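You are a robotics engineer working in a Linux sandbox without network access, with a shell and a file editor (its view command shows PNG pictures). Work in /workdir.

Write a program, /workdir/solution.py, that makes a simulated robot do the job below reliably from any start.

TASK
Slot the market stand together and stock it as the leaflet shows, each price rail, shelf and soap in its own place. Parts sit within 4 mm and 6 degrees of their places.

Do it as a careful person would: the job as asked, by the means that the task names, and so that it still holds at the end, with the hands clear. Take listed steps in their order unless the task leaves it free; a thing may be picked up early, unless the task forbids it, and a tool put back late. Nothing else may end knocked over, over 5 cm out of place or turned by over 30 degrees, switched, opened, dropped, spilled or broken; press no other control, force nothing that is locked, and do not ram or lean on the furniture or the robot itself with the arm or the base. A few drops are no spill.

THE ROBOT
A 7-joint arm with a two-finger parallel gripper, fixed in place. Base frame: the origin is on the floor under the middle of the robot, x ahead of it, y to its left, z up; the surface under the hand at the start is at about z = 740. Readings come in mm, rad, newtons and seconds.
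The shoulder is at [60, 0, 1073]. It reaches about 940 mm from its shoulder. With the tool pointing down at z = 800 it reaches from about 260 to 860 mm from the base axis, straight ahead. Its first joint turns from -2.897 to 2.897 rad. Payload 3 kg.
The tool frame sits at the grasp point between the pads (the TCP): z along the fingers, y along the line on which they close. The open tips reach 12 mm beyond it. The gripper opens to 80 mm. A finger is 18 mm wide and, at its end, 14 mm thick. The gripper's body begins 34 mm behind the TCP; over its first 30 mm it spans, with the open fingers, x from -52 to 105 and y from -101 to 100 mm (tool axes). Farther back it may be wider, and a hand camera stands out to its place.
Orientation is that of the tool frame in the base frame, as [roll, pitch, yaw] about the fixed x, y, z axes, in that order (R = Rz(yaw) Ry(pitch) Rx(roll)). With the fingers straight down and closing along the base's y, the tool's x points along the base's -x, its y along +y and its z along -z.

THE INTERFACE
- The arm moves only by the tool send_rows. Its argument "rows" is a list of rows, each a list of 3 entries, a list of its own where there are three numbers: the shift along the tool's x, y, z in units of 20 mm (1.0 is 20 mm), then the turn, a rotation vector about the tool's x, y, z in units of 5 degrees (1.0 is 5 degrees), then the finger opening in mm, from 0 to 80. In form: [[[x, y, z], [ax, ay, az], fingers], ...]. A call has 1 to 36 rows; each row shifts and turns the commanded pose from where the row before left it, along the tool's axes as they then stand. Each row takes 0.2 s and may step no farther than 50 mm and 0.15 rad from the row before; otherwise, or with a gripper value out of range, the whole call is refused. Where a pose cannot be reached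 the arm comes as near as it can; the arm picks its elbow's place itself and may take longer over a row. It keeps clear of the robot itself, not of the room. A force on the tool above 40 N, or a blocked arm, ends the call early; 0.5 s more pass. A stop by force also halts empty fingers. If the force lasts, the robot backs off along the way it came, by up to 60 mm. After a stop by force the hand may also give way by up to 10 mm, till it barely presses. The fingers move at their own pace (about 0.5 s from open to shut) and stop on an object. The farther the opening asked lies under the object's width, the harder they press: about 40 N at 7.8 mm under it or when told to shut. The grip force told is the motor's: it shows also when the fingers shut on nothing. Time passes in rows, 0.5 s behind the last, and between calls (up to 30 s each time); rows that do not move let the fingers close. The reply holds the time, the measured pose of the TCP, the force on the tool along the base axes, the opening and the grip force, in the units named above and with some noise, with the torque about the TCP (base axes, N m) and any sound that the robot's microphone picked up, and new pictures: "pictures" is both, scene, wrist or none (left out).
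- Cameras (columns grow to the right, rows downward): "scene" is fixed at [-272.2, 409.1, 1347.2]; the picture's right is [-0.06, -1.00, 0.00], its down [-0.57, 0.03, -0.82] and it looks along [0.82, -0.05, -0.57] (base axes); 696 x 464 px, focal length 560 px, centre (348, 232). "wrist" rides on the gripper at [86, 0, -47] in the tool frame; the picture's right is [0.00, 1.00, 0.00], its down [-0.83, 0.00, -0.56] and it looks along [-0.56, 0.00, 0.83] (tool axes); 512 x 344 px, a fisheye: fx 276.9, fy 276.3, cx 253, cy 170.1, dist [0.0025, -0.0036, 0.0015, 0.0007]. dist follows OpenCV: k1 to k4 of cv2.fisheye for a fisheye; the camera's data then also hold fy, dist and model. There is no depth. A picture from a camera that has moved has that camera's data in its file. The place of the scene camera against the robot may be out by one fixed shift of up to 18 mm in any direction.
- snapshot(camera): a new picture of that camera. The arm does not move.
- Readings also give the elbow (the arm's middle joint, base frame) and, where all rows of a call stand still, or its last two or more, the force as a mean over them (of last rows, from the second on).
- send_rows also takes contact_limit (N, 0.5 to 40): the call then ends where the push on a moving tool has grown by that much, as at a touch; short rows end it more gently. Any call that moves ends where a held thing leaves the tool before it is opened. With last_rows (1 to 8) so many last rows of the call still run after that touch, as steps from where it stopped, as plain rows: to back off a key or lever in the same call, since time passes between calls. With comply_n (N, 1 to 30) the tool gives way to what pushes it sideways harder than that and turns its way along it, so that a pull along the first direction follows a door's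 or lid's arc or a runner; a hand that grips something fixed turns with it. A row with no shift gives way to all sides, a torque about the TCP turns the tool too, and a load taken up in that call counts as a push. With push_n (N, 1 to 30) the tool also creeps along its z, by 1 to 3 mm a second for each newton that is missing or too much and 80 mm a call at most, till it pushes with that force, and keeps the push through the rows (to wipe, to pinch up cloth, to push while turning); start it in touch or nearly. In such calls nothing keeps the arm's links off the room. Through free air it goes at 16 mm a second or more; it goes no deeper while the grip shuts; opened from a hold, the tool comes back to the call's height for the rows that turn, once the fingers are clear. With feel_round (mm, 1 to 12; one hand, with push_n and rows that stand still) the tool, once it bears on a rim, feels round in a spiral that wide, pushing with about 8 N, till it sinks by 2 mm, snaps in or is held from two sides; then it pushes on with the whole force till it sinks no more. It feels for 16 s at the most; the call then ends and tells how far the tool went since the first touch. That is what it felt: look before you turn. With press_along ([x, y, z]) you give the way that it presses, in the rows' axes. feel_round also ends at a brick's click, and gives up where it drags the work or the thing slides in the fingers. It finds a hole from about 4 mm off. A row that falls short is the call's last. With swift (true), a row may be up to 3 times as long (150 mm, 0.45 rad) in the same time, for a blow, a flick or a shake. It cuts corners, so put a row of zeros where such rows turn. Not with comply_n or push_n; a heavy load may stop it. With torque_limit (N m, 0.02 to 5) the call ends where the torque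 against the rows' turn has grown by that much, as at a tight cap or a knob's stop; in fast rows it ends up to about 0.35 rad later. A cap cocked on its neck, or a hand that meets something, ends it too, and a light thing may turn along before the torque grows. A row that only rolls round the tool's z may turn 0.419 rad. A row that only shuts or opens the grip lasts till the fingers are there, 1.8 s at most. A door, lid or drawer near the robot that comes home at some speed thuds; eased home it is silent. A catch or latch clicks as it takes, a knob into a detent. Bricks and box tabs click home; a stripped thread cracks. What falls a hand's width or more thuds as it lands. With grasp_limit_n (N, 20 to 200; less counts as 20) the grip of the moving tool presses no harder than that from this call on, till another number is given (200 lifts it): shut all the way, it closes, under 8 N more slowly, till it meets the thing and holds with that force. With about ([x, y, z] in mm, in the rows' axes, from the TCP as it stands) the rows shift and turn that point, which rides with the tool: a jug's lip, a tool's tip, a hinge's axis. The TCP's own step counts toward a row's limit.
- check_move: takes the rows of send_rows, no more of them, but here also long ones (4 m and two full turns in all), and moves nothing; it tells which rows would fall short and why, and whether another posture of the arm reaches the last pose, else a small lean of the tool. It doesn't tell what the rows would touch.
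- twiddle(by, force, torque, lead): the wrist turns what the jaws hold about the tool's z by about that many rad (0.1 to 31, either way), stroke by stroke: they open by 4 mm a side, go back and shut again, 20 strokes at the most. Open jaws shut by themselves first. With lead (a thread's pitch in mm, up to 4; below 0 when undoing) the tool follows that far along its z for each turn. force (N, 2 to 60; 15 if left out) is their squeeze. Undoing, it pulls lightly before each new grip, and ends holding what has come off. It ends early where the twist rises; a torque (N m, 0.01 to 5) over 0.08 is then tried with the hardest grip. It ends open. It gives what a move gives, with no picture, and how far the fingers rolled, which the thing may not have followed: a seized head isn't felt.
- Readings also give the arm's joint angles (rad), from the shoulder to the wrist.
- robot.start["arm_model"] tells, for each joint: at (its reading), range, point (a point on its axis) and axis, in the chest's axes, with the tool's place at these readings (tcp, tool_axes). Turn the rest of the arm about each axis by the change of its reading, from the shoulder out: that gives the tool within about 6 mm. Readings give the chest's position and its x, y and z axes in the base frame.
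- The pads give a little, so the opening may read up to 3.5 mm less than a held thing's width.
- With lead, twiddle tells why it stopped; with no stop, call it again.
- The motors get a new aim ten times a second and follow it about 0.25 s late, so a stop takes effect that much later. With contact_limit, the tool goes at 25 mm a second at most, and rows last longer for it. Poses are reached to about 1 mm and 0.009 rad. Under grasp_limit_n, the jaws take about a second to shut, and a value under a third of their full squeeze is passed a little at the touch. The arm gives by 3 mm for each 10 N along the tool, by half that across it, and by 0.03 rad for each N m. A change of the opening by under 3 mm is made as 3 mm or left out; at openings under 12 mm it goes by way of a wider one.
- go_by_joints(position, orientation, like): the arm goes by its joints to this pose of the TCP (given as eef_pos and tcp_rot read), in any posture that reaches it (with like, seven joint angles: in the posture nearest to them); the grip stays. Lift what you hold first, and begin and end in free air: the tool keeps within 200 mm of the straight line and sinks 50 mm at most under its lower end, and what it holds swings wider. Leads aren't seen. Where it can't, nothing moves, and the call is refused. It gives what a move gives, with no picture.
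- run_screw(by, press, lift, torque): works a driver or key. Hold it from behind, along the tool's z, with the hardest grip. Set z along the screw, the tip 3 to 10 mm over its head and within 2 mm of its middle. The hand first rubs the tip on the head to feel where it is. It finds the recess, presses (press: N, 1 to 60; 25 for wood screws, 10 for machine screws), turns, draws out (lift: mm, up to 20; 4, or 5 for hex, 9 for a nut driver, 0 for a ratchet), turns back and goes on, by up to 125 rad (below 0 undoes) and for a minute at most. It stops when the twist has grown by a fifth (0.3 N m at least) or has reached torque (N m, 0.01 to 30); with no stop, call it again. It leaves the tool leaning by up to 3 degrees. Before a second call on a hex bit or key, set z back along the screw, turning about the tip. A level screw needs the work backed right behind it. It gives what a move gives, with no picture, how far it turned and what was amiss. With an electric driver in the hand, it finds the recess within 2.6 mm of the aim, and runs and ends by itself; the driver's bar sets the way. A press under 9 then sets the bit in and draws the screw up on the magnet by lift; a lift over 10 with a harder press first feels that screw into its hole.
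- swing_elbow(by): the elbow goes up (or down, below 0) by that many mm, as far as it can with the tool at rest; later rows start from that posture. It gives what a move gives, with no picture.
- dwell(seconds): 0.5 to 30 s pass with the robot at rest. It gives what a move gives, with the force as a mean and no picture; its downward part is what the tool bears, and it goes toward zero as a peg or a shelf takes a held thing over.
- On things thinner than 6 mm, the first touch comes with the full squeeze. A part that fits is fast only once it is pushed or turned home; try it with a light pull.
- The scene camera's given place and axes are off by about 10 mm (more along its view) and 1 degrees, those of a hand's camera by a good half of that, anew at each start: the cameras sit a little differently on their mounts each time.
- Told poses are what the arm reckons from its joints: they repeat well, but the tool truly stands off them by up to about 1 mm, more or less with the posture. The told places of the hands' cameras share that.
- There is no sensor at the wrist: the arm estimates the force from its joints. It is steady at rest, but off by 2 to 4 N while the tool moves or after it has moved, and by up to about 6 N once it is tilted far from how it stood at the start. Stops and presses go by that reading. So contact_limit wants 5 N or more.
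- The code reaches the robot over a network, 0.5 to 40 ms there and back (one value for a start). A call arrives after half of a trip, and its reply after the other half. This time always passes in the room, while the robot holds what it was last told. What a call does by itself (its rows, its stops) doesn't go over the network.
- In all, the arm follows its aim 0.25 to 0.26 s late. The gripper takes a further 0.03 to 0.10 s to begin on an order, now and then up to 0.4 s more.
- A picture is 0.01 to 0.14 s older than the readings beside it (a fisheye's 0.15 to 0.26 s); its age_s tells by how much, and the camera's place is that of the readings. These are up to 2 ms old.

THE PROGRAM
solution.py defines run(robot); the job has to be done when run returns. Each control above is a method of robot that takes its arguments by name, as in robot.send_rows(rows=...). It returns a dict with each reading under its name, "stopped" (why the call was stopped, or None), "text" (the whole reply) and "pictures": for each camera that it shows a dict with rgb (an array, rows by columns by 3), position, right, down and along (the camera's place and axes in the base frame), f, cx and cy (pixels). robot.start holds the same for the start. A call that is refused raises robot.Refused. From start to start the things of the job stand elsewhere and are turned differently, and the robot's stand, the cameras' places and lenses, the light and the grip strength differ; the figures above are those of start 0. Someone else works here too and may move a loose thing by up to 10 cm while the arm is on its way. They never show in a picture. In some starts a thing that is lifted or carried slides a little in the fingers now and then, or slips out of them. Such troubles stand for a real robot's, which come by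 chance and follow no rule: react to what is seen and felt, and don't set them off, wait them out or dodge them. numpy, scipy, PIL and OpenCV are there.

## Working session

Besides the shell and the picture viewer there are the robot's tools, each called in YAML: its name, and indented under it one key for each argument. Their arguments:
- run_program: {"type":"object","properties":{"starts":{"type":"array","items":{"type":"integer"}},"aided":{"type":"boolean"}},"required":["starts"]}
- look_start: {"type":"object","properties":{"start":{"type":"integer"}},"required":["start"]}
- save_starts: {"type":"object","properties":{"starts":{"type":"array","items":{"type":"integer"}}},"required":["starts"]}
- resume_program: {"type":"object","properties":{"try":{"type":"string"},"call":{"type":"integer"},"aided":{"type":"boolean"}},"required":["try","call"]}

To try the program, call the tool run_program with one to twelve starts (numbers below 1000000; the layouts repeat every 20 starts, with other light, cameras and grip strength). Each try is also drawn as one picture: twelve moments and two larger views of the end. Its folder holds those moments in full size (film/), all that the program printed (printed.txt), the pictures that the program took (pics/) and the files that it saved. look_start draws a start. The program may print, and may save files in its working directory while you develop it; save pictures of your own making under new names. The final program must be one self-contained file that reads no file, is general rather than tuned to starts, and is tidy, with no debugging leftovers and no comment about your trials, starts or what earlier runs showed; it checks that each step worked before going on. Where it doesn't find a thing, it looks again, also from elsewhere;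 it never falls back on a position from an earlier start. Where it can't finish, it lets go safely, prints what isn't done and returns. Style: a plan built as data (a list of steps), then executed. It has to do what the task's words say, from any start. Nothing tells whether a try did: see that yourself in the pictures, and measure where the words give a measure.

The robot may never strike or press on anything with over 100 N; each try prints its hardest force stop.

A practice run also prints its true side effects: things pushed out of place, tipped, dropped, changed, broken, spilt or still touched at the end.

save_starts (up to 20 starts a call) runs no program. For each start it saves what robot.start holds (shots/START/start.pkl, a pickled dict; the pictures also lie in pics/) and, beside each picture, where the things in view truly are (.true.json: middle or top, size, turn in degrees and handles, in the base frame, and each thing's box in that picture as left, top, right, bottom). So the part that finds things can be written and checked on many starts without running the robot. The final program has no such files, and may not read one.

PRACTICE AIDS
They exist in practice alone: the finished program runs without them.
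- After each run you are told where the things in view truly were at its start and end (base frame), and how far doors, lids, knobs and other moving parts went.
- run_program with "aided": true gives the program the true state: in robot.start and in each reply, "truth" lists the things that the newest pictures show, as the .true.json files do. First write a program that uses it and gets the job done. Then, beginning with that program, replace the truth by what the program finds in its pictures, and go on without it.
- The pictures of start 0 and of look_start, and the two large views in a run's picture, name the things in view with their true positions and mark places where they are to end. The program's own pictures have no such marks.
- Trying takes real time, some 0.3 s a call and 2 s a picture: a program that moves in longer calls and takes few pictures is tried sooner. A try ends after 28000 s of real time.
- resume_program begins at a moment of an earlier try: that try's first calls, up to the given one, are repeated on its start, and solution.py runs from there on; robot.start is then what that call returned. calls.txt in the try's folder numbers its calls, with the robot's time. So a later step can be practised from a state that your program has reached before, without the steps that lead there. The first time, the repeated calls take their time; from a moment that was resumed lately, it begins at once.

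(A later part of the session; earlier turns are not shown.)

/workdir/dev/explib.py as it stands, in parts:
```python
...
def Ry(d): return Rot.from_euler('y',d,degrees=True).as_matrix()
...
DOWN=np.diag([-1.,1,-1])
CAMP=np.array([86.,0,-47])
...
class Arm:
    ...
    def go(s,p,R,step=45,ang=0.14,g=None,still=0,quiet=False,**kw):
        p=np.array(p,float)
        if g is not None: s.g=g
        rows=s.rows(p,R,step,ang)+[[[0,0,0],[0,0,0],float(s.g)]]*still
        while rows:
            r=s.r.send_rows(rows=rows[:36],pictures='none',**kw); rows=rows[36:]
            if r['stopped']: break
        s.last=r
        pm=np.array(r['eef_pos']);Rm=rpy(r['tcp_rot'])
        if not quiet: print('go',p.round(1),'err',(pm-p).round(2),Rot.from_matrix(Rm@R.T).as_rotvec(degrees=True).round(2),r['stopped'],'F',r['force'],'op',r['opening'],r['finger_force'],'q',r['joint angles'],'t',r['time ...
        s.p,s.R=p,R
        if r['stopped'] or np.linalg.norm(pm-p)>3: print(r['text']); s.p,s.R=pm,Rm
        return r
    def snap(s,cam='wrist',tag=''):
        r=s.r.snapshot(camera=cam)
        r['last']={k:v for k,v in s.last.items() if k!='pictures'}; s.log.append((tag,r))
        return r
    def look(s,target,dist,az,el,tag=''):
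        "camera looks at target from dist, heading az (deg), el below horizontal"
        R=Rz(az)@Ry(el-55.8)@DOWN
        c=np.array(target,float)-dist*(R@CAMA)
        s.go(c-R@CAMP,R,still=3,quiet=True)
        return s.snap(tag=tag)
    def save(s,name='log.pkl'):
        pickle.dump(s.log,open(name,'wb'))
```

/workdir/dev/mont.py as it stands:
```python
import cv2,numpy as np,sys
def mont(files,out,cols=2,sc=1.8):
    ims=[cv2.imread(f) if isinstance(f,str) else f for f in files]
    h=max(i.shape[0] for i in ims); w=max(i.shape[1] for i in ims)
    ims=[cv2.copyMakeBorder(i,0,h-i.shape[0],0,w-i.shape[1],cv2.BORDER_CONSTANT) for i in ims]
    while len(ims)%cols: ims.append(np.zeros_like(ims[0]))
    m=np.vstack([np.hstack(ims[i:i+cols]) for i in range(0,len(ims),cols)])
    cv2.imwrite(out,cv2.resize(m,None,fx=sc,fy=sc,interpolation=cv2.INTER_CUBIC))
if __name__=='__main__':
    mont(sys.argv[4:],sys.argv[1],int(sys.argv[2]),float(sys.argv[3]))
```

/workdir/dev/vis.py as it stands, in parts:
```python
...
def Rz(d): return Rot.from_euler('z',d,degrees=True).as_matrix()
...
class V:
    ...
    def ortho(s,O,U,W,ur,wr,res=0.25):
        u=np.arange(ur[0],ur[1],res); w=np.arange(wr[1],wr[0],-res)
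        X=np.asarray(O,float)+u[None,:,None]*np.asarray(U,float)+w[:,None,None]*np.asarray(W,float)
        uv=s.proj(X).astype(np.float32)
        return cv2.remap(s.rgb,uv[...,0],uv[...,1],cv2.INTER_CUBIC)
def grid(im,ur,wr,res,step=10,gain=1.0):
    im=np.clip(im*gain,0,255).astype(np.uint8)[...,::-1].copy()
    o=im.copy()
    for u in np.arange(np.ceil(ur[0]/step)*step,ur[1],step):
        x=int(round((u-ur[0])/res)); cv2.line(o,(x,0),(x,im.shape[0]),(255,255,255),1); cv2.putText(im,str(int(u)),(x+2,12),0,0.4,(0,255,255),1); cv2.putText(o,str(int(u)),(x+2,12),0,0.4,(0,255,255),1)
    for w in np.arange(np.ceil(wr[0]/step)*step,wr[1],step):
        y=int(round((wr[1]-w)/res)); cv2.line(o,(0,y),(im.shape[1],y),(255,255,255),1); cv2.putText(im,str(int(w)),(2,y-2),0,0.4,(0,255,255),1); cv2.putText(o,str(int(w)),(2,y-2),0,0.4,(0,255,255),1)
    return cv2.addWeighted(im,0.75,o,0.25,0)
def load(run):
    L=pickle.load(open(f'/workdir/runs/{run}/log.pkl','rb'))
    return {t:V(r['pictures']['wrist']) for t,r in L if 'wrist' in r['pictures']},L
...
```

View /workdir/v/a.png

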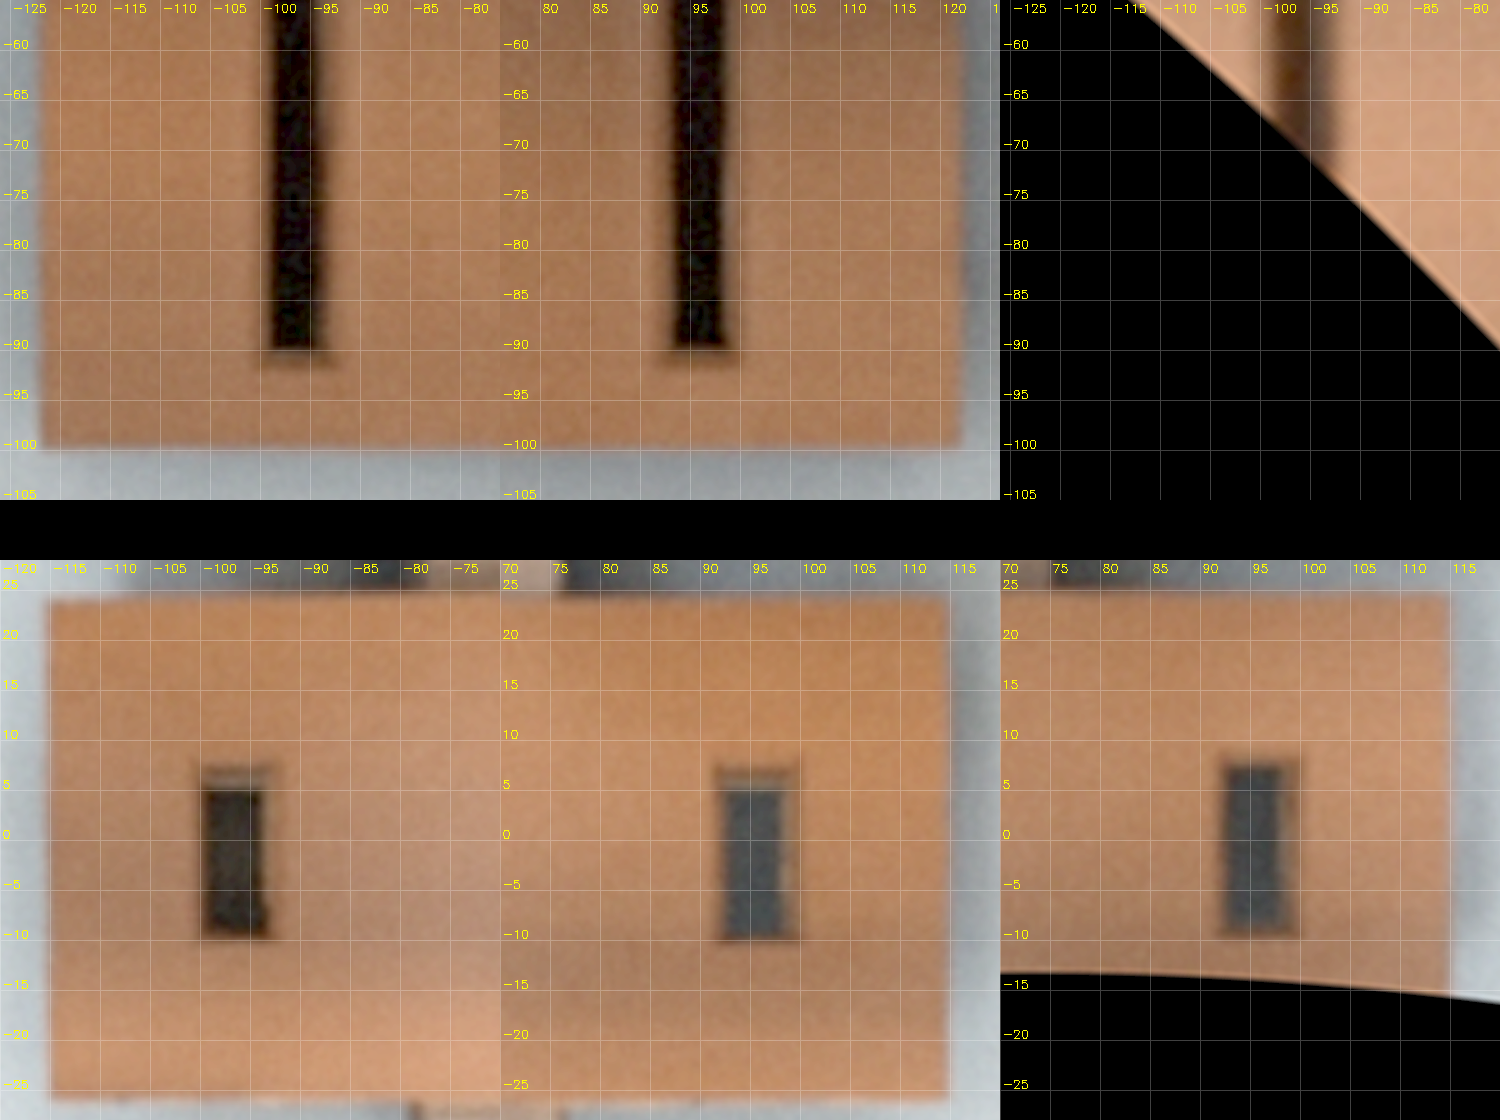

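View /workdir/v/b.png

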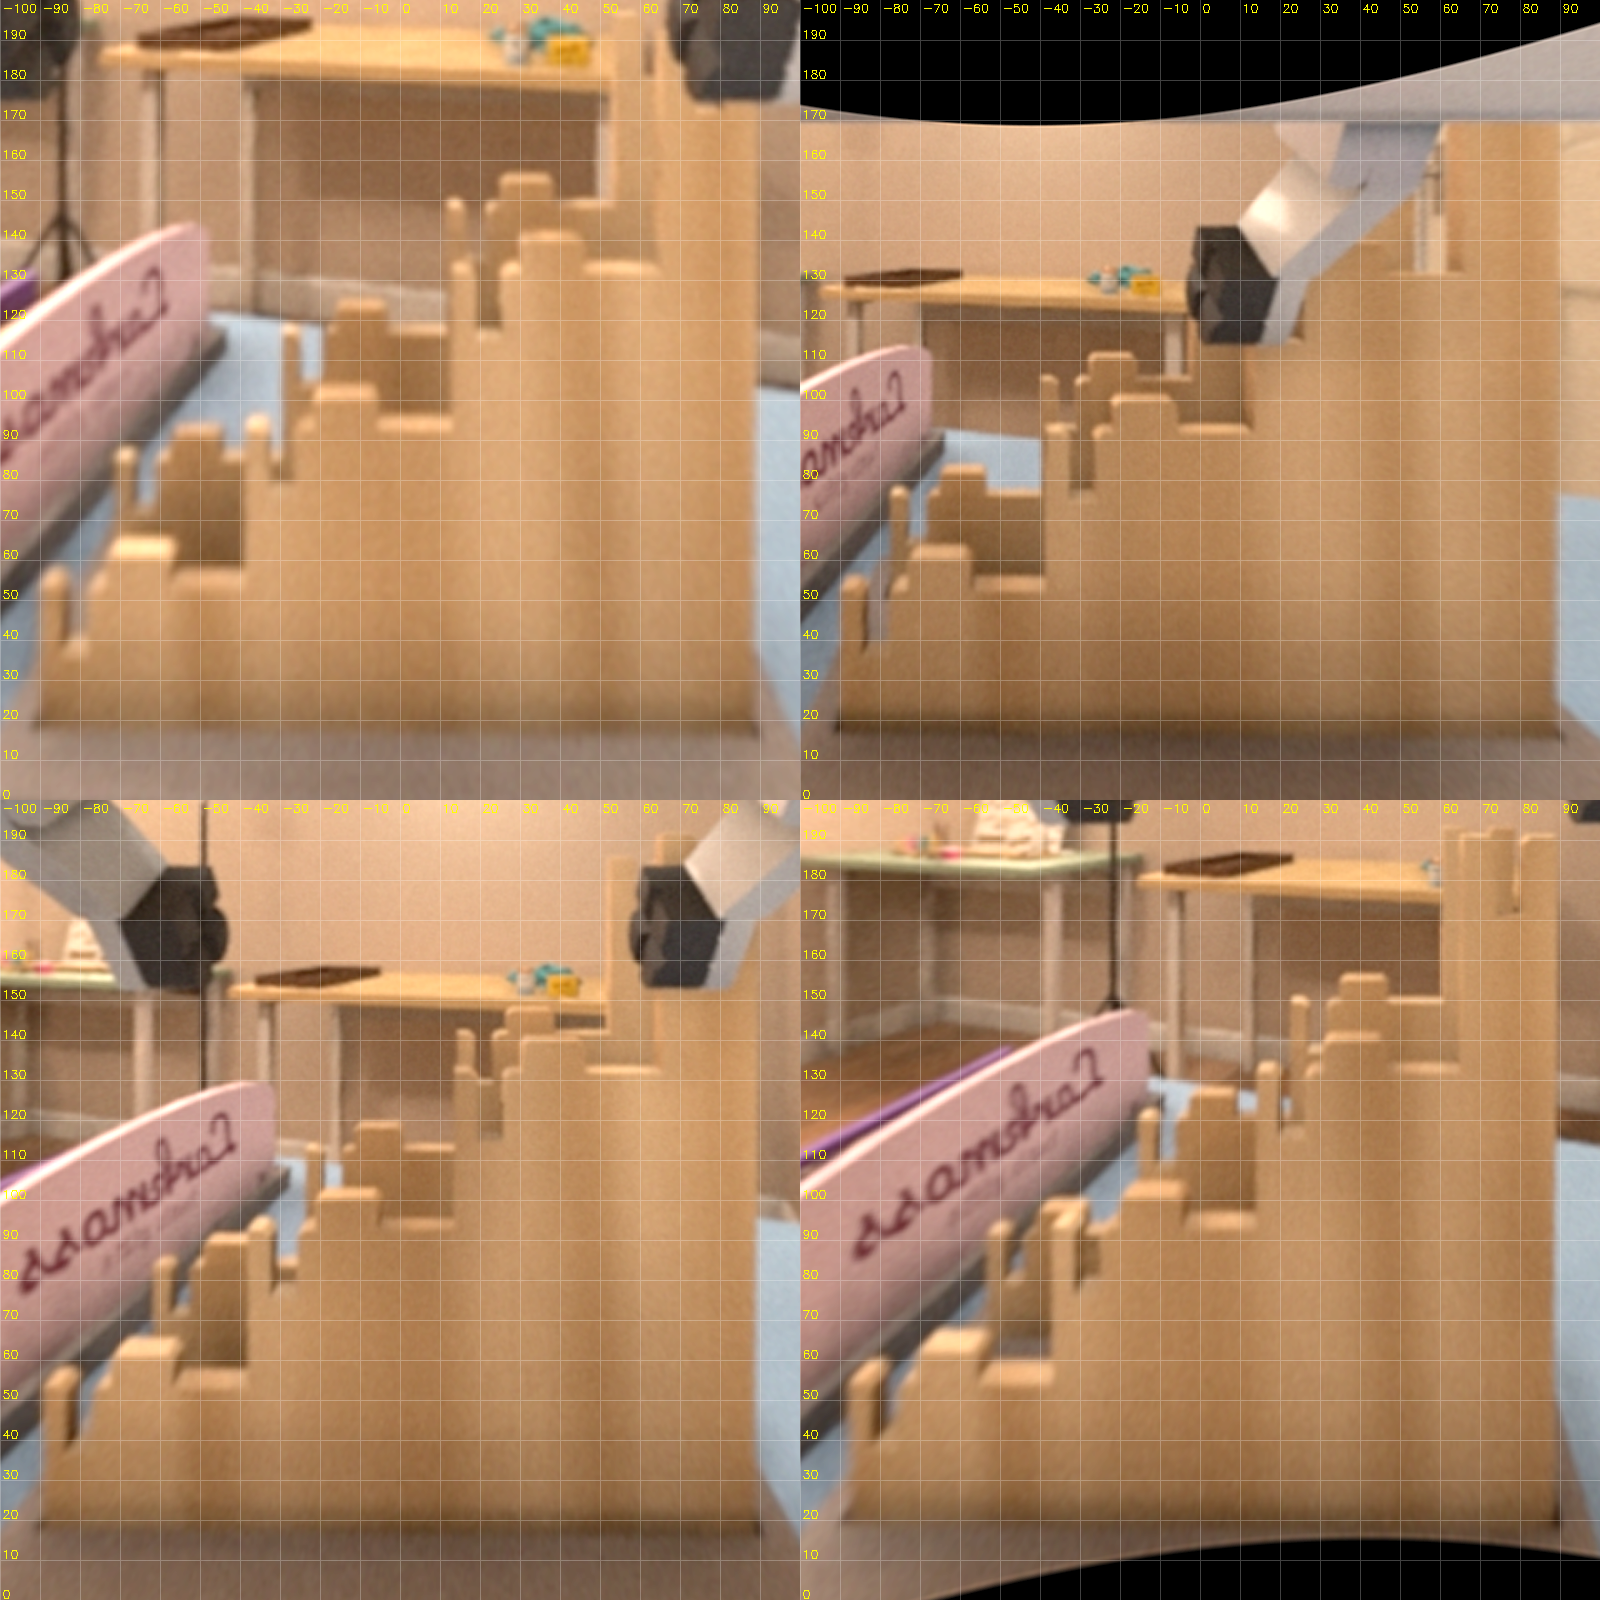

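```bash
cd /workdir; cat > dev/t3.py <<'EOF'
import sys; sys.path.insert(0,'dev')
from vis import *
from mont import mont
Vs,L=load('004_start0'); cal=np.load('dev/cal0.npy')
for v in Vs.values(): v.cal=cal
def gam(im,g=0.6): return 255*(im/255.)**g
ims=[]
R=Rz(-40); ur=(-125,125); wr=(-115,115)
for k in ['s1','s5']:
    ims.append(grid(gam(Vs[k].ortho([412,606,763],R[:,0],R[:,1],ur,wr,0.28)),ur,wr,0.28,10,1.3))
R=Rz(-51);  wr=(-10,90)
ims2=[]
for k,O in [('r4',[727,107,744]),('r1',[650,44,744])]:
    ims2.append(grid(gam(Vs[k].ortho(np.array(O)-3*R[:,1],R[:,0],[0,0,1],ur,wr,0.28)),ur,wr,0.28,10,1.3))
cv2.imwrite('v/a.png',np.vstack([np.hstack(ims),np.hstack(ims2)]))
ims=[Vs['s2'].rgb[0:200,0:300],Vs['s5'].rgb[60:260,100:400]]
mont([gam(i).astype(np.uint8)[...,::-1] for i in ims],'v/b.png',2,3)
EOF
python3 dev/t3.py
```

```text
(no output)
```

View /workdir/v/a.png

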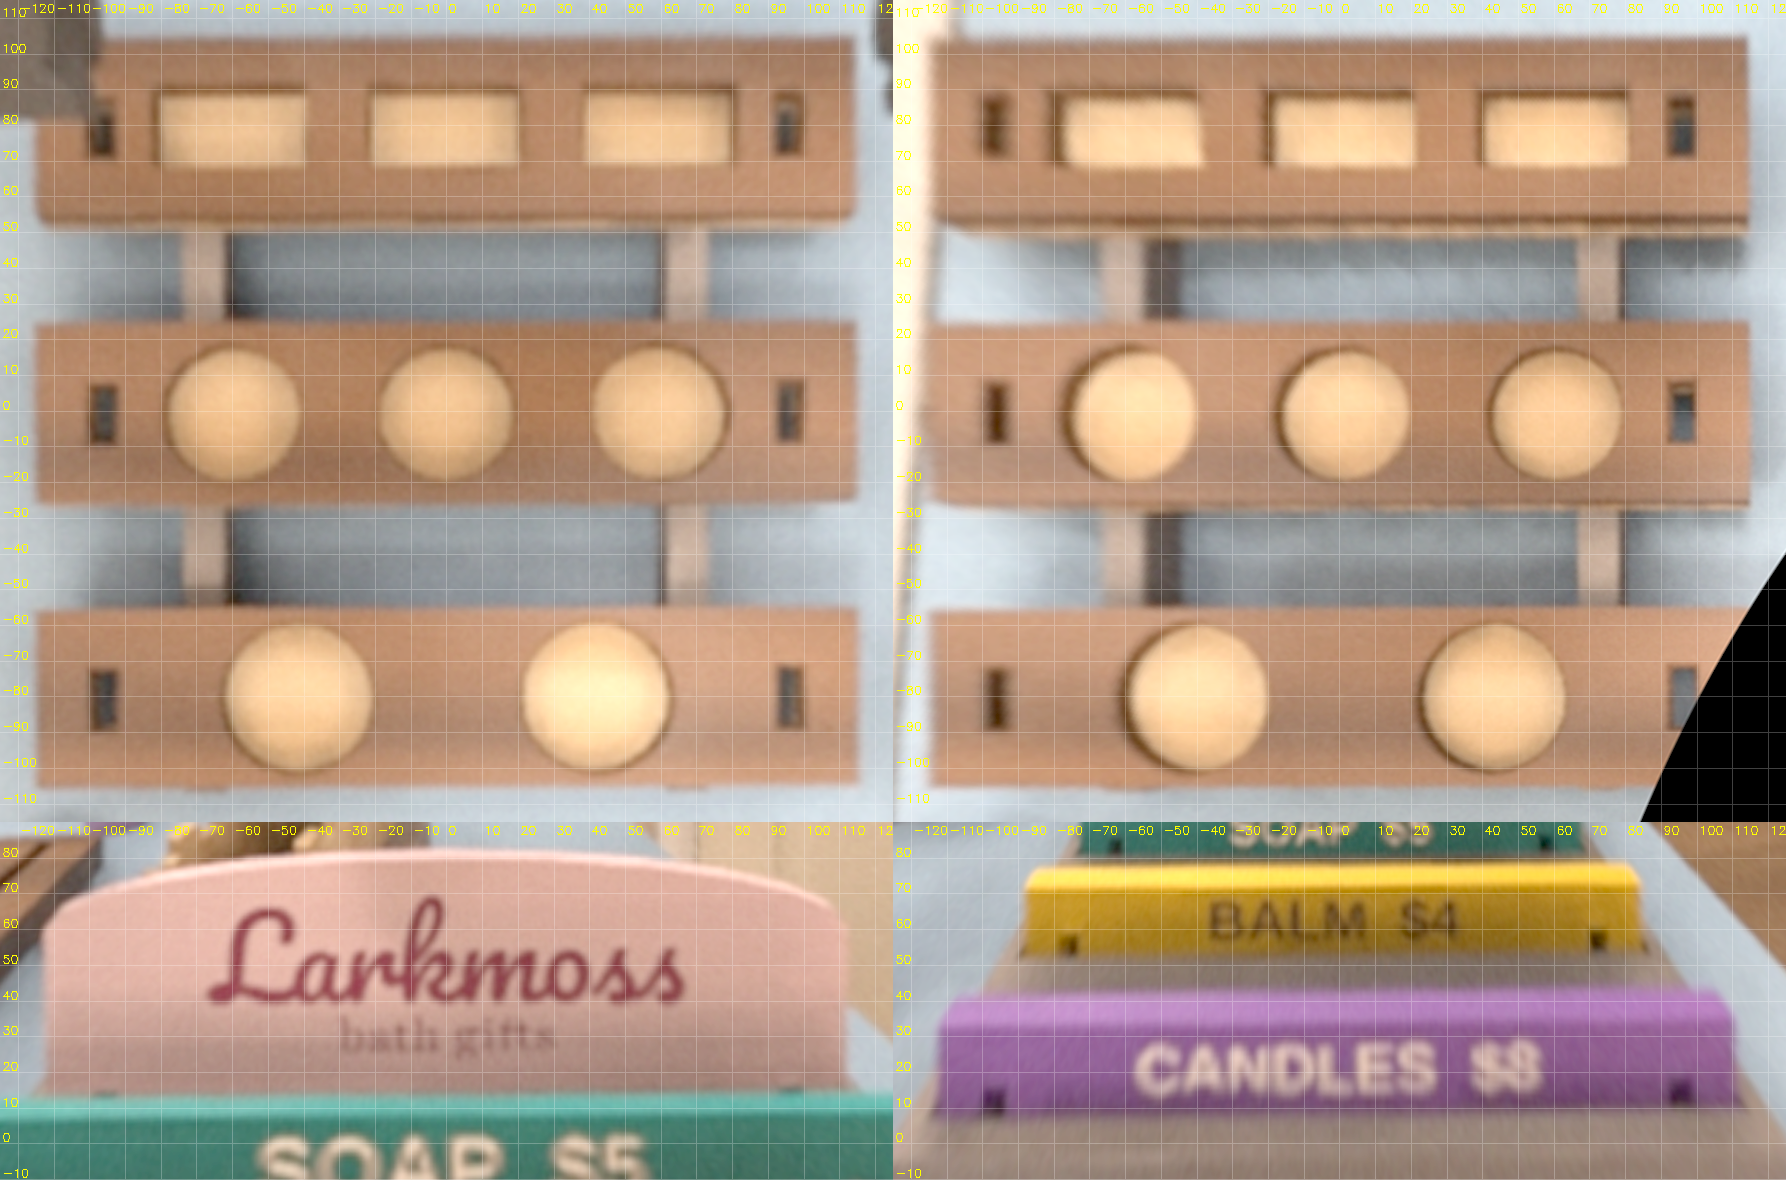

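View /workdir/v/b.png

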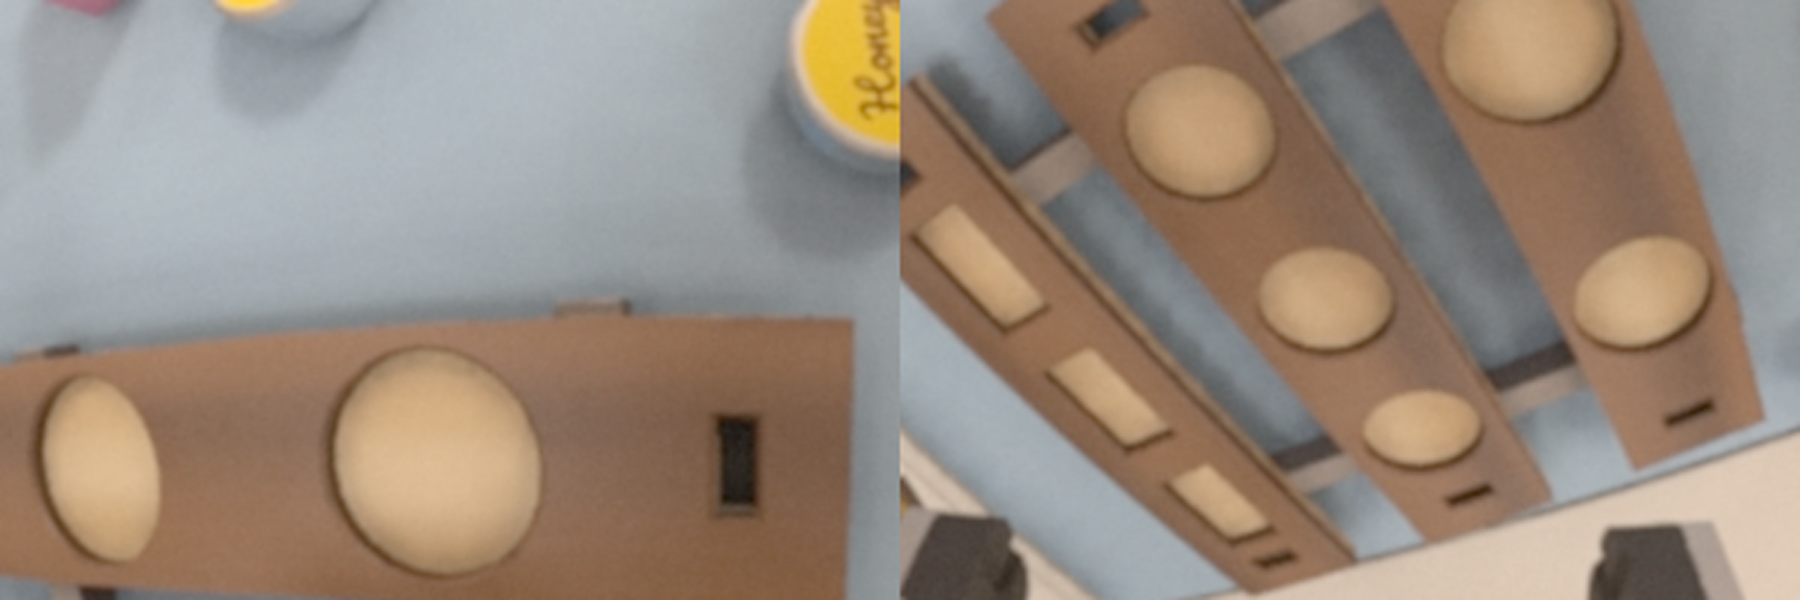

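```bash
cd /workdir
cat > dev/e3.py <<'EOF'
def run(robot):
    a=Arm(robot)
    a.go([450,330,900],Rz(45)@Ry(15)@DOWN,still=3)
    for g in (80,60,40,20,6):
        a.go(a.p,a.R,g=g,still=5,quiet=True); a.snap(tag='f%d'%g)
    a.look([560,215,770],130,20,45,'c1')
    a.look([560,215,770],150,-30,80,'c2')
    for name,c,dy,g in (('tin',[411,606],-21,20),('soap',[462,667.5],-18.3,22)):
        S=Rz(-40); p=np.array(c+[0.])+S@[0,dy,0]; R=Rz(140)@DOWN
        a.go([380,500,900],R,g=g)
        a.go(p+[0,0,830],R)
        a.go(p+[0,0,782],R,still=3); a.snap(tag=name+'pre')
        r=a.go(p+[0,0,768],R,step=1,contact_limit=5)
        z=r['eef_pos'][2]
        for k in range(3):
            r=a.go(a.p+[0,0,0.5],R,still=3)
        a.go(a.p-[0,0,1.0],R,still=3)
        a.go(a.p,R,g=0,still=5); a.snap(tag=name+'grip')
        p0=a.p.copy()
        a.go(p0+[0,0,30],R,step=5,still=3); a.snap(tag=name+'up'); a.snap('scene',name+'scene')
        a.go(p0+[-80,-80,100],Rz(100)@DOWN)
        a.go(p0+[0,0,30],R,still=3); a.snap(tag=name+'back')
        print([t for t in a.log[-1][1]['truth'] if 'shelf' in t['name']])
        a.go(p0+[0,0,0],R,step=3,contact_limit=8)
        a.go(a.p,R,g=g,still=3)
        a.go(p0+[0,0,60],R)
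    a.save()
EOF
sed -i "s/print(r\['text'\]); s.p/print(r['stopped']); s.p/; s/,'q',r\['joint angles'\]//" dev/explib.py
cat dev/explib.py dev/e3.py > solution.py
```

```text
(no output)
```

run_program:
  starts: [0]
  aided: true

```text
start 0: the program ran to its end; ended at 73 s after 55 calls; force stops 0; side effects: none; picture: runs/005_start0/film.png
truly, at the start (base frame, mm): stand base middle [605.0, 392.0, 750.0], turned -45.0 degrees; stepped side panel middle [782.0, 270.0, 839.0], turned -61.0 degrees; stepped side panel middle [808.0, 224.0, 839.0], turned -61.0 degrees; price rail middle [676.0, 65.0, 761.0], turned -51.0 degrees; price rail middle [701.0, 86.0, 761.0], turned -51.0 degrees; price rail middle [650.0, 44.0, 761.0], turned -51.0 degrees; arched sign middle [727.0, 107.0, 784.0], turned -51.0 degrees; tin shelf middle [412.0, 606.0, 758.0], turned -40.0 degrees; soap shelf middle [463.0, 668.0, 758.0], turned -40.0 degrees; candle shelf middle [361.0, 545.0, 758.0], turned -40.0 degrees; balm tin middle [222.0, 569.0, 751.0], turned -122.0 degrees; guest soap middle [513.0, 241.0, 763.0], turned 46.0 degrees; balm tin middle [288.0, 470.0, 751.0], turned -145.0 degrees; guest soap middle [321.0, 410.0, 763.0], turned -113.0 degrees; balm tin middle [402.0, 388.0, 751.0], turned 75.0 degrees; guest soap middle [437.0, 275.0, 763.0], turned 119.0 degrees
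truly, at the end (base frame, mm): stand base middle [605.0, 392.0, 750.0], turned -45.0 degrees; stepped side panel middle [782.0, 270.0, 839.0], turned -61.0 degrees; stepped side panel middle [808.0, 224.0, 839.0], turned -61.0 degrees; price rail middle [676.0, 65.0, 761.0], turned -51.0 degrees; price rail middle [701.0, 86.0, 761.0], turned -51.0 degrees; price rail middle [650.0, 44.0, 761.0], turned -51.0 degrees; arched sign middle [727.0, 107.0, 784.0], turned -51.0 degrees; tin shelf middle [412.0, 607.0, 758.0], turned -40.0 degrees; soap shelf middle [462.0, 667.0, 758.0], turned -40.0 degrees; candle shelf middle [361.0, 545.0, 758.0], turned -40.0 degrees; balm tin middle [222.0, 569.0, 751.0], turned -122.0 degrees; guest soap middle [513.0, 241.0, 763.0], turned 46.0 degrees; balm tin middle [288.0, 470.0, 751.0], turned -145.0 degrees; guest soap middle [321.0, 410.0, 763.0], turned -113.0 degrees; balm tin middle [402.0, 388.0, 751.0], turned 75.0 degrees; guest soap middle [437.0, 275.0, 763.0], turned 119.0 degrees
re': [361.0, 545.0, 758.0], 'size': [230.0, 50.0, 9.0], 'yaw': -40.0, 'tilt': 0, 'foot_top_z': [754.0, 763.0]}]
go [398.5 590.5 771.3] err [ 0.1  0.2 -0.3] [-0.05 -0.03 -0.11] None F [1.0, -0.2, 0.0] op 6.0 40.0 t 44.0
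go [398.5 590.5 771.3] err [ 0.1  0.1 -0.3] [-0.05 -0.03 -0.11] None F [1.0, 0.0, -0.4] op 19.8 0.0 t 45.5
go [398.5 590.5 831.3] err [-0.9 -0.2 -0.4] [-0.05 -0.03 -0.11] None F [1.0, 0.7, -0.4] op 19.8 0.1 t 46.4
go [380. 500. 900.] err [ 0.  -0.5 -0.4] [ 0.16 -0.13 -0.11] None F [0.1, -1.2, -1.1] op 22.8 0.1 t 47.7
go [450.2 653.5 830. ] err [-1.14  0.22 -0.8 ] [-0.16  0.13 -0.11] None F [0.6, -0.7, -1.1] op 22.8 0.0 t 49.2
go [450.2 653.5 782. ] err [-0.54 -0.18 -0.1 ] [ 0.07 -0.06 -0.11] None F [1.9, 0.7, 0.6] op 22.8 0.1 t 50.8
go [450.2 653.5 768. ] err [-0.04  0.12  2.5 ] [ 0.25 -0.21 -0.11] None F [1.0, 0.4, 2.5] op 22.8 0.0 t 54.1
go [450.2 653.5 768.5] err [-0.04  0.22  2.  ] [ 0.25 -0.21 -0.11] None F [1.2, 0.6, 2.5] op 22.8 0.0 t 55.4
go [450.2 653.5 769. ] err [-0.04 -0.18  1.5 ] [ 0.16 -0.13  0.01] None F [0.7, 0.8, 4.2] op 22.8 0.2 t 56.8
go [450.2 653.5 769.5] err [-0.04 -0.28  1.  ] [ 0.16 -0.13 -0.11] None F [0.3, 0.1, 5.2] op 22.8 0.0 t 58.1
go [450.2 653.5 768.5] err [ 0.06 -0.38  2.  ] [ 0.16 -0.13 -0.11] None F [0.9, 1.1, 1.5] op 22.8 0.1 t 59.4
go [450.2 653.5 768.5] err [0.36 0.02 2.  ] [ 0.25 -0.21 -0.11] None F [0.6, -0.7, 5.5] op 13.2 40.3 t 61.3
go [450.2 653.5 798.5] err [-0.74 -0.18 -0.8 ] [ 0.16 -0.13 -0.11] None F [0.6, 0.3, -0.9] op 13.2 40.7 t 63.7
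go [370.2 573.5 868.5] err [-0.74  0.22  0.2 ] [-0.04  0.2  -0.21] None F [0.5, -0.3, -2.5] op 13.2 39.6 t 65.4
go [450.2 653.5 798.5] err [-0.14 -1.08 -0.5 ] [-0.07  0.06 -0.16] None F [0.4, -1.0, -1.0] op 13.2 39.5 t 67.5
[{'name': 'tin shelf', 'centre': [412.0, 607.0, 758.0], 'size': [230.0, 50.0, 9.0], 'yaw': -40.0, 'tilt': 0, 'foot_top_z': [754.0, 763.0]}, {'name': 'soap shelf', 'centre': [462.0, 666.0, 786.0], 'size': [230.0, 50.0, 9.0], 'yaw': -40.0, 'tilt': 0, 'foot_top_z': [781.0, 791.0]}, {'name': 'candle shelf', 'centre': [361.0, 545.0, 758.0], 'size': [230.0, 50.0, 9.0], 'yaw': -40.0, 'tilt': 0, 'foot_top_z': [754.0, 763.0]}]
go [450.2 653.5 768.5] err [ 0.46 -0.08  2.  ] [ 0.07 -0.06 -0.22] None F [0.2, -1.7, 4.2] op 13.2 40.4 t 70.1
go [450.2 653.5 768.5] err [ 0.06 -0.38  2.  ] [ 0.2  -0.17 -0.34] None F [2.3, -0.7, 3.9] op 22.2 0.1 t 71.6
go [450.2 653.5 828.5] err [-0.14 -0.88 -0.7 ] [ 0.07 -0.06 -0.22] None F [0.4, -0.1, -1.1] op 22.2 0.1 t 72.5
```

```bash
cd /workdir; cut -c1-330 runs/005_start0/printed.txt | sed -n 2,17p; cat > dev/t3.py <<'EOF'
import sys; sys.path.insert(0,'dev')
from vis import *
from mont import mont
Vs,L=load('005_start0')
def gam(im,g=0.7): return (255*(im/255.)**g).astype(np.uint8)[...,::-1]
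sc=[r['pictures']['scene']['rgb'] for t,r in L if t=='tinscene'][0]
mont([gam(Vs[k].rgb) for k in ['f40','c1','tingrip','tinup','soapup']]+[gam(sc[60:404,0:512])],'v/a.png',3,1.3)
EOF
python3 dev/t3.py
```

```text
go [380. 500. 900.] err [0.5 0.8 0.4] [-0.   -0.15  0.01] None F [0.5, -2.1, -1.1] op 20.1 0.1 t 21.8
go [397.5 589.9 830. ] err [1.2  0.69 0.1 ] [-0.22 -0.12  0.01] None F [2.2, 0.6, 0.3] op 20.1 0.0 t 22.9
go [397.5 589.9 782. ] err [ 0.9   0.39 -0.4 ] [-0.05 -0.11 -0.11] None F [1.1, 1.0, -0.2] op 20.1 0.0 t 24.5
go [397.5 589.9 768. ] err [1.   0.59 2.8 ] [ 0.03 -0.1   0.01] stopped in row 14: the force on the tool changed by as much as was asked; the commanded pose now lies on the row's line, as far along as the tool got F [1.5, -1.1, -1.4] op 20.1 0.1 t 28.0
stopped in row 14: the force on the tool changed by as much as was asked; the commanded pose now lies on the row's line, as far along as the tool got
go [398.5 590.5 771.3] err [ 0.1  0.  -0.9] [-0.05 -0.03 -0.11] None F [1.8, -0.4, 0.1] op 20.1 0.1 t 29.3
go [398.5 590.5 771.8] err [ 0.1  0.1 -0.4] [-0.05 -0.03 -0.11] None F [1.0, 0.1, 0.0] op 20.1 0.1 t 30.6
go [398.5 590.5 772.3] err [ 0.1  0.1 -0.9] [-0.05 -0.03 -0.11] None F [1.1, 0.1, 0.0] op 20.1 0.1 t 32.0
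go [398.5 590.5 771.3] err [0.2 0.  0.1] [-0.05 -0.03 -0.11] None F [1.0, 0.1, 0.1] op 20.1 0.0 t 33.3
go [398.5 590.5 771.3] err [ 0.2  0.1 -0.4] [ 0.03 -0.1  -0.11] None F [0.4, 0.1, 1.4] op 6.0 39.8 t 35.2
go [398.5 590.5 801.3] err [-0.5 -0.2 -0.9] [-0.05 -0.03 -0.11] None F [-0.1, -0.9, -1.2] op 6.0 40.3 t 37.6
go [318.5 510.5 871.3] err [-0.3 -0.5 -0.1] [ 0.02 -0.09  0.02] None F [0.6, -1.0, -1.8] op 6.0 40.2 t 39.3
go [398.5 590.5 801.3] err [ 0.2 -0.5 -0.6] [-0.05 -0.03 -0.11] None F [1.4, -0.1, -2.4] op 6.0 40.4 t 41.4
[{'name': 'tin shelf', 'centre': [412.0, 607.0, 788.0], 'size': [230.0, 50.0, 9.0], 'yaw': -40.0, 'tilt': 0, 'foot_top_z': [783.0, 793.0]}, {'name': 'soap shelf', 'centre': [463.0, 668.0, 758.0], 'size': [230.0, 50.0, 9.0], 'yaw': -40.0, 'tilt': 0, 'foot_top_z': [754.0, 763.0]}, {'name': 'candle shelf', 'centre': [361.0, 545.0, 
go [398.5 590.5 771.3] err [ 0.1  0.2 -0.3] [-0.05 -0.03 -0.11] None F [1.0, -0.2, 0.0] op 6.0 40.0 t 44.0
go [398.5 590.5 771.3] err [ 0.1  0.1 -0.3] [-0.05 -0.03 -0.11] None F [1.0, 0.0, -0.4] op 19.8 0.0 t 45.5
```

View /workdir/v/a.png

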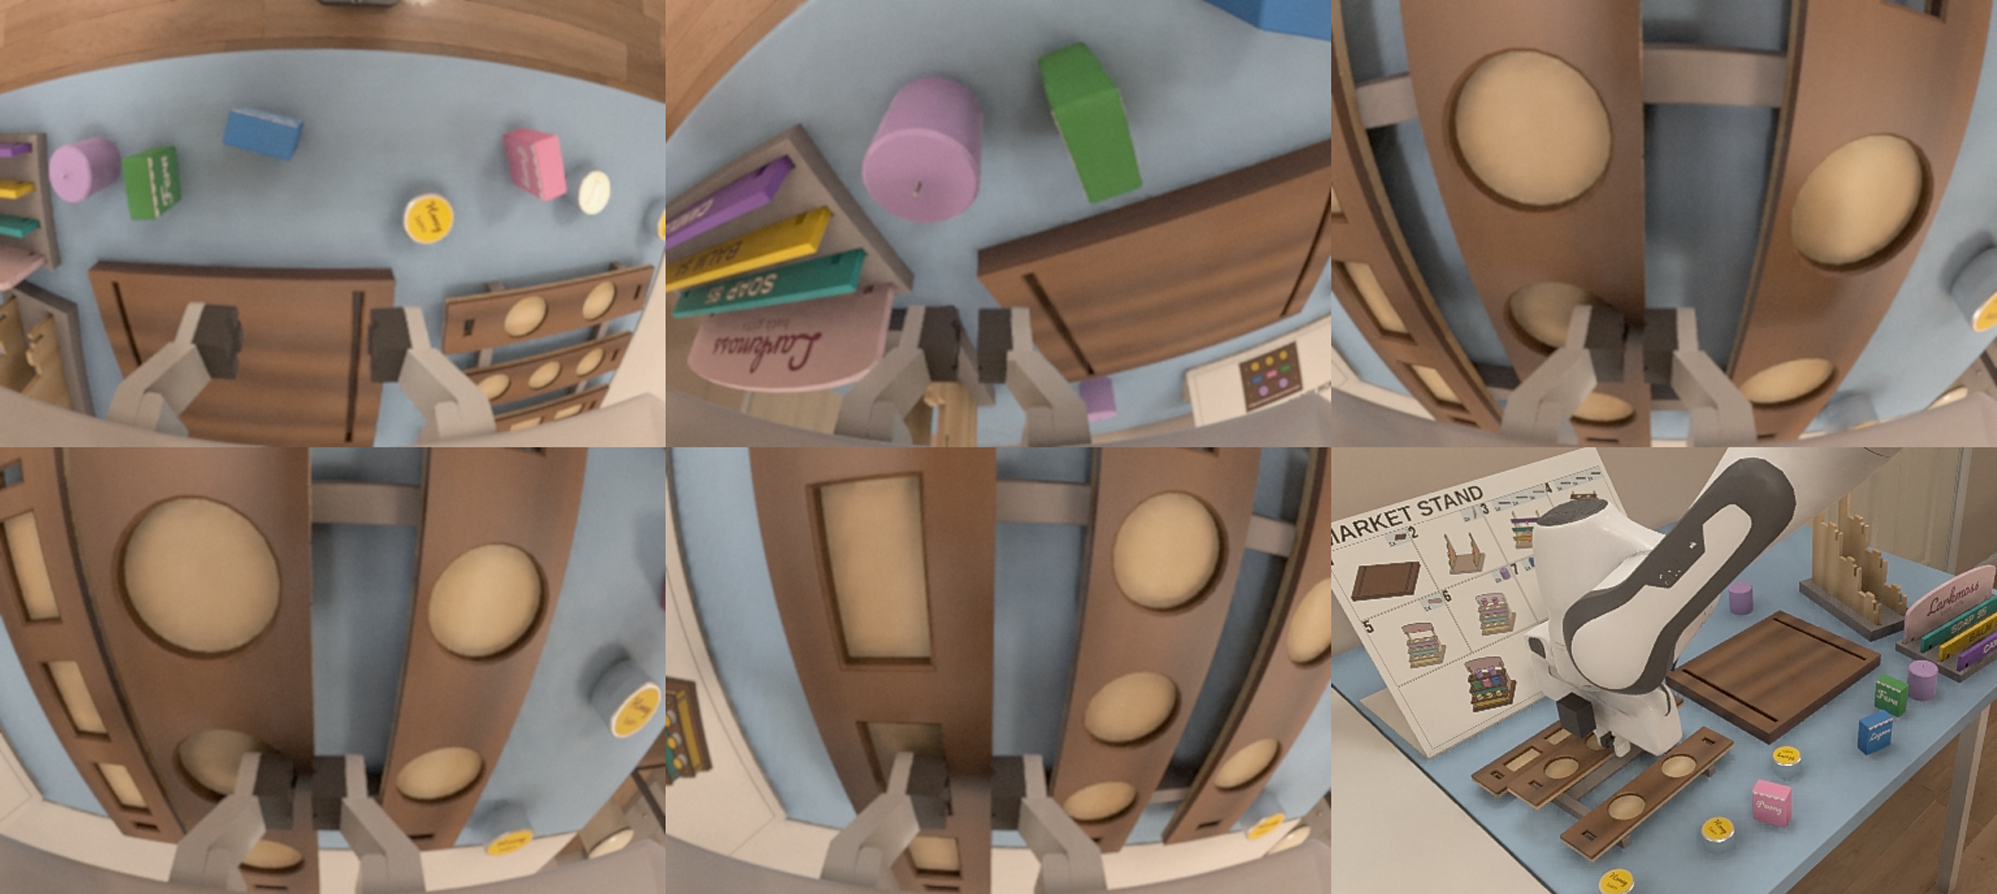

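```bash
cd /workdir
cat > dev/e4.py <<'EOF'
def run(robot):
    a=Arm(robot)
    a.log.append(('start',robot.start))
    pic=robot.start['pictures']['scene']; im=pic['rgb'].astype(float)
    v,u=np.nonzero((im[...,2]>im[...,0]*1.1)&(im[...,1]>im[...,0]*1.04))
    d=np.outer((u-pic['cx'])/pic['f'],pic['right'])+np.outer((v-pic['cy'])/pic['f'],pic['down'])+pic['along']
    t=(740-pic['position'][2])/d[:,2]; X=(pic['position']+d*t[:,None])[:,:2]-[60,0]
    ok=(t>0)&(np.hypot(*X.T)<850)
    lo,hi=np.percentile(np.degrees(np.arctan2(X[ok,1],X[ok,0])),[1,99]); b=(lo+hi)/2
    print('bearing',lo,hi)
    a.go([a.p[0],a.p[1],1090],a.R,quiet=True)
    for i,db in enumerate((30,0,-30)):
        R=Rz(b+db)@Ry(70-55.8)@DOWN; c=np.array([60,0,1160])+Rz(b+db)@[470,0,0]
        a.go(c-R@CAMP,R,still=3,quiet=True); a.snap(tag='o%d'%i)
    B=[t for t in robot.start['truth'] if t['name']=='stand base'][0]['centre']; B=[B[0],B[1],760]
    b=np.degrees(np.arctan2(B[1],B[0]-60))
    for i,(daz,el,dist) in enumerate([(-75,66,300),(0,50,300),(0,72,290),(85,66,300)]):
        a.look(B,dist,b+daz,el,'c%d'%i)
    a.save()
EOF
cat dev/explib.py dev/e4.py > solution.py
```

```text
(no output)
```

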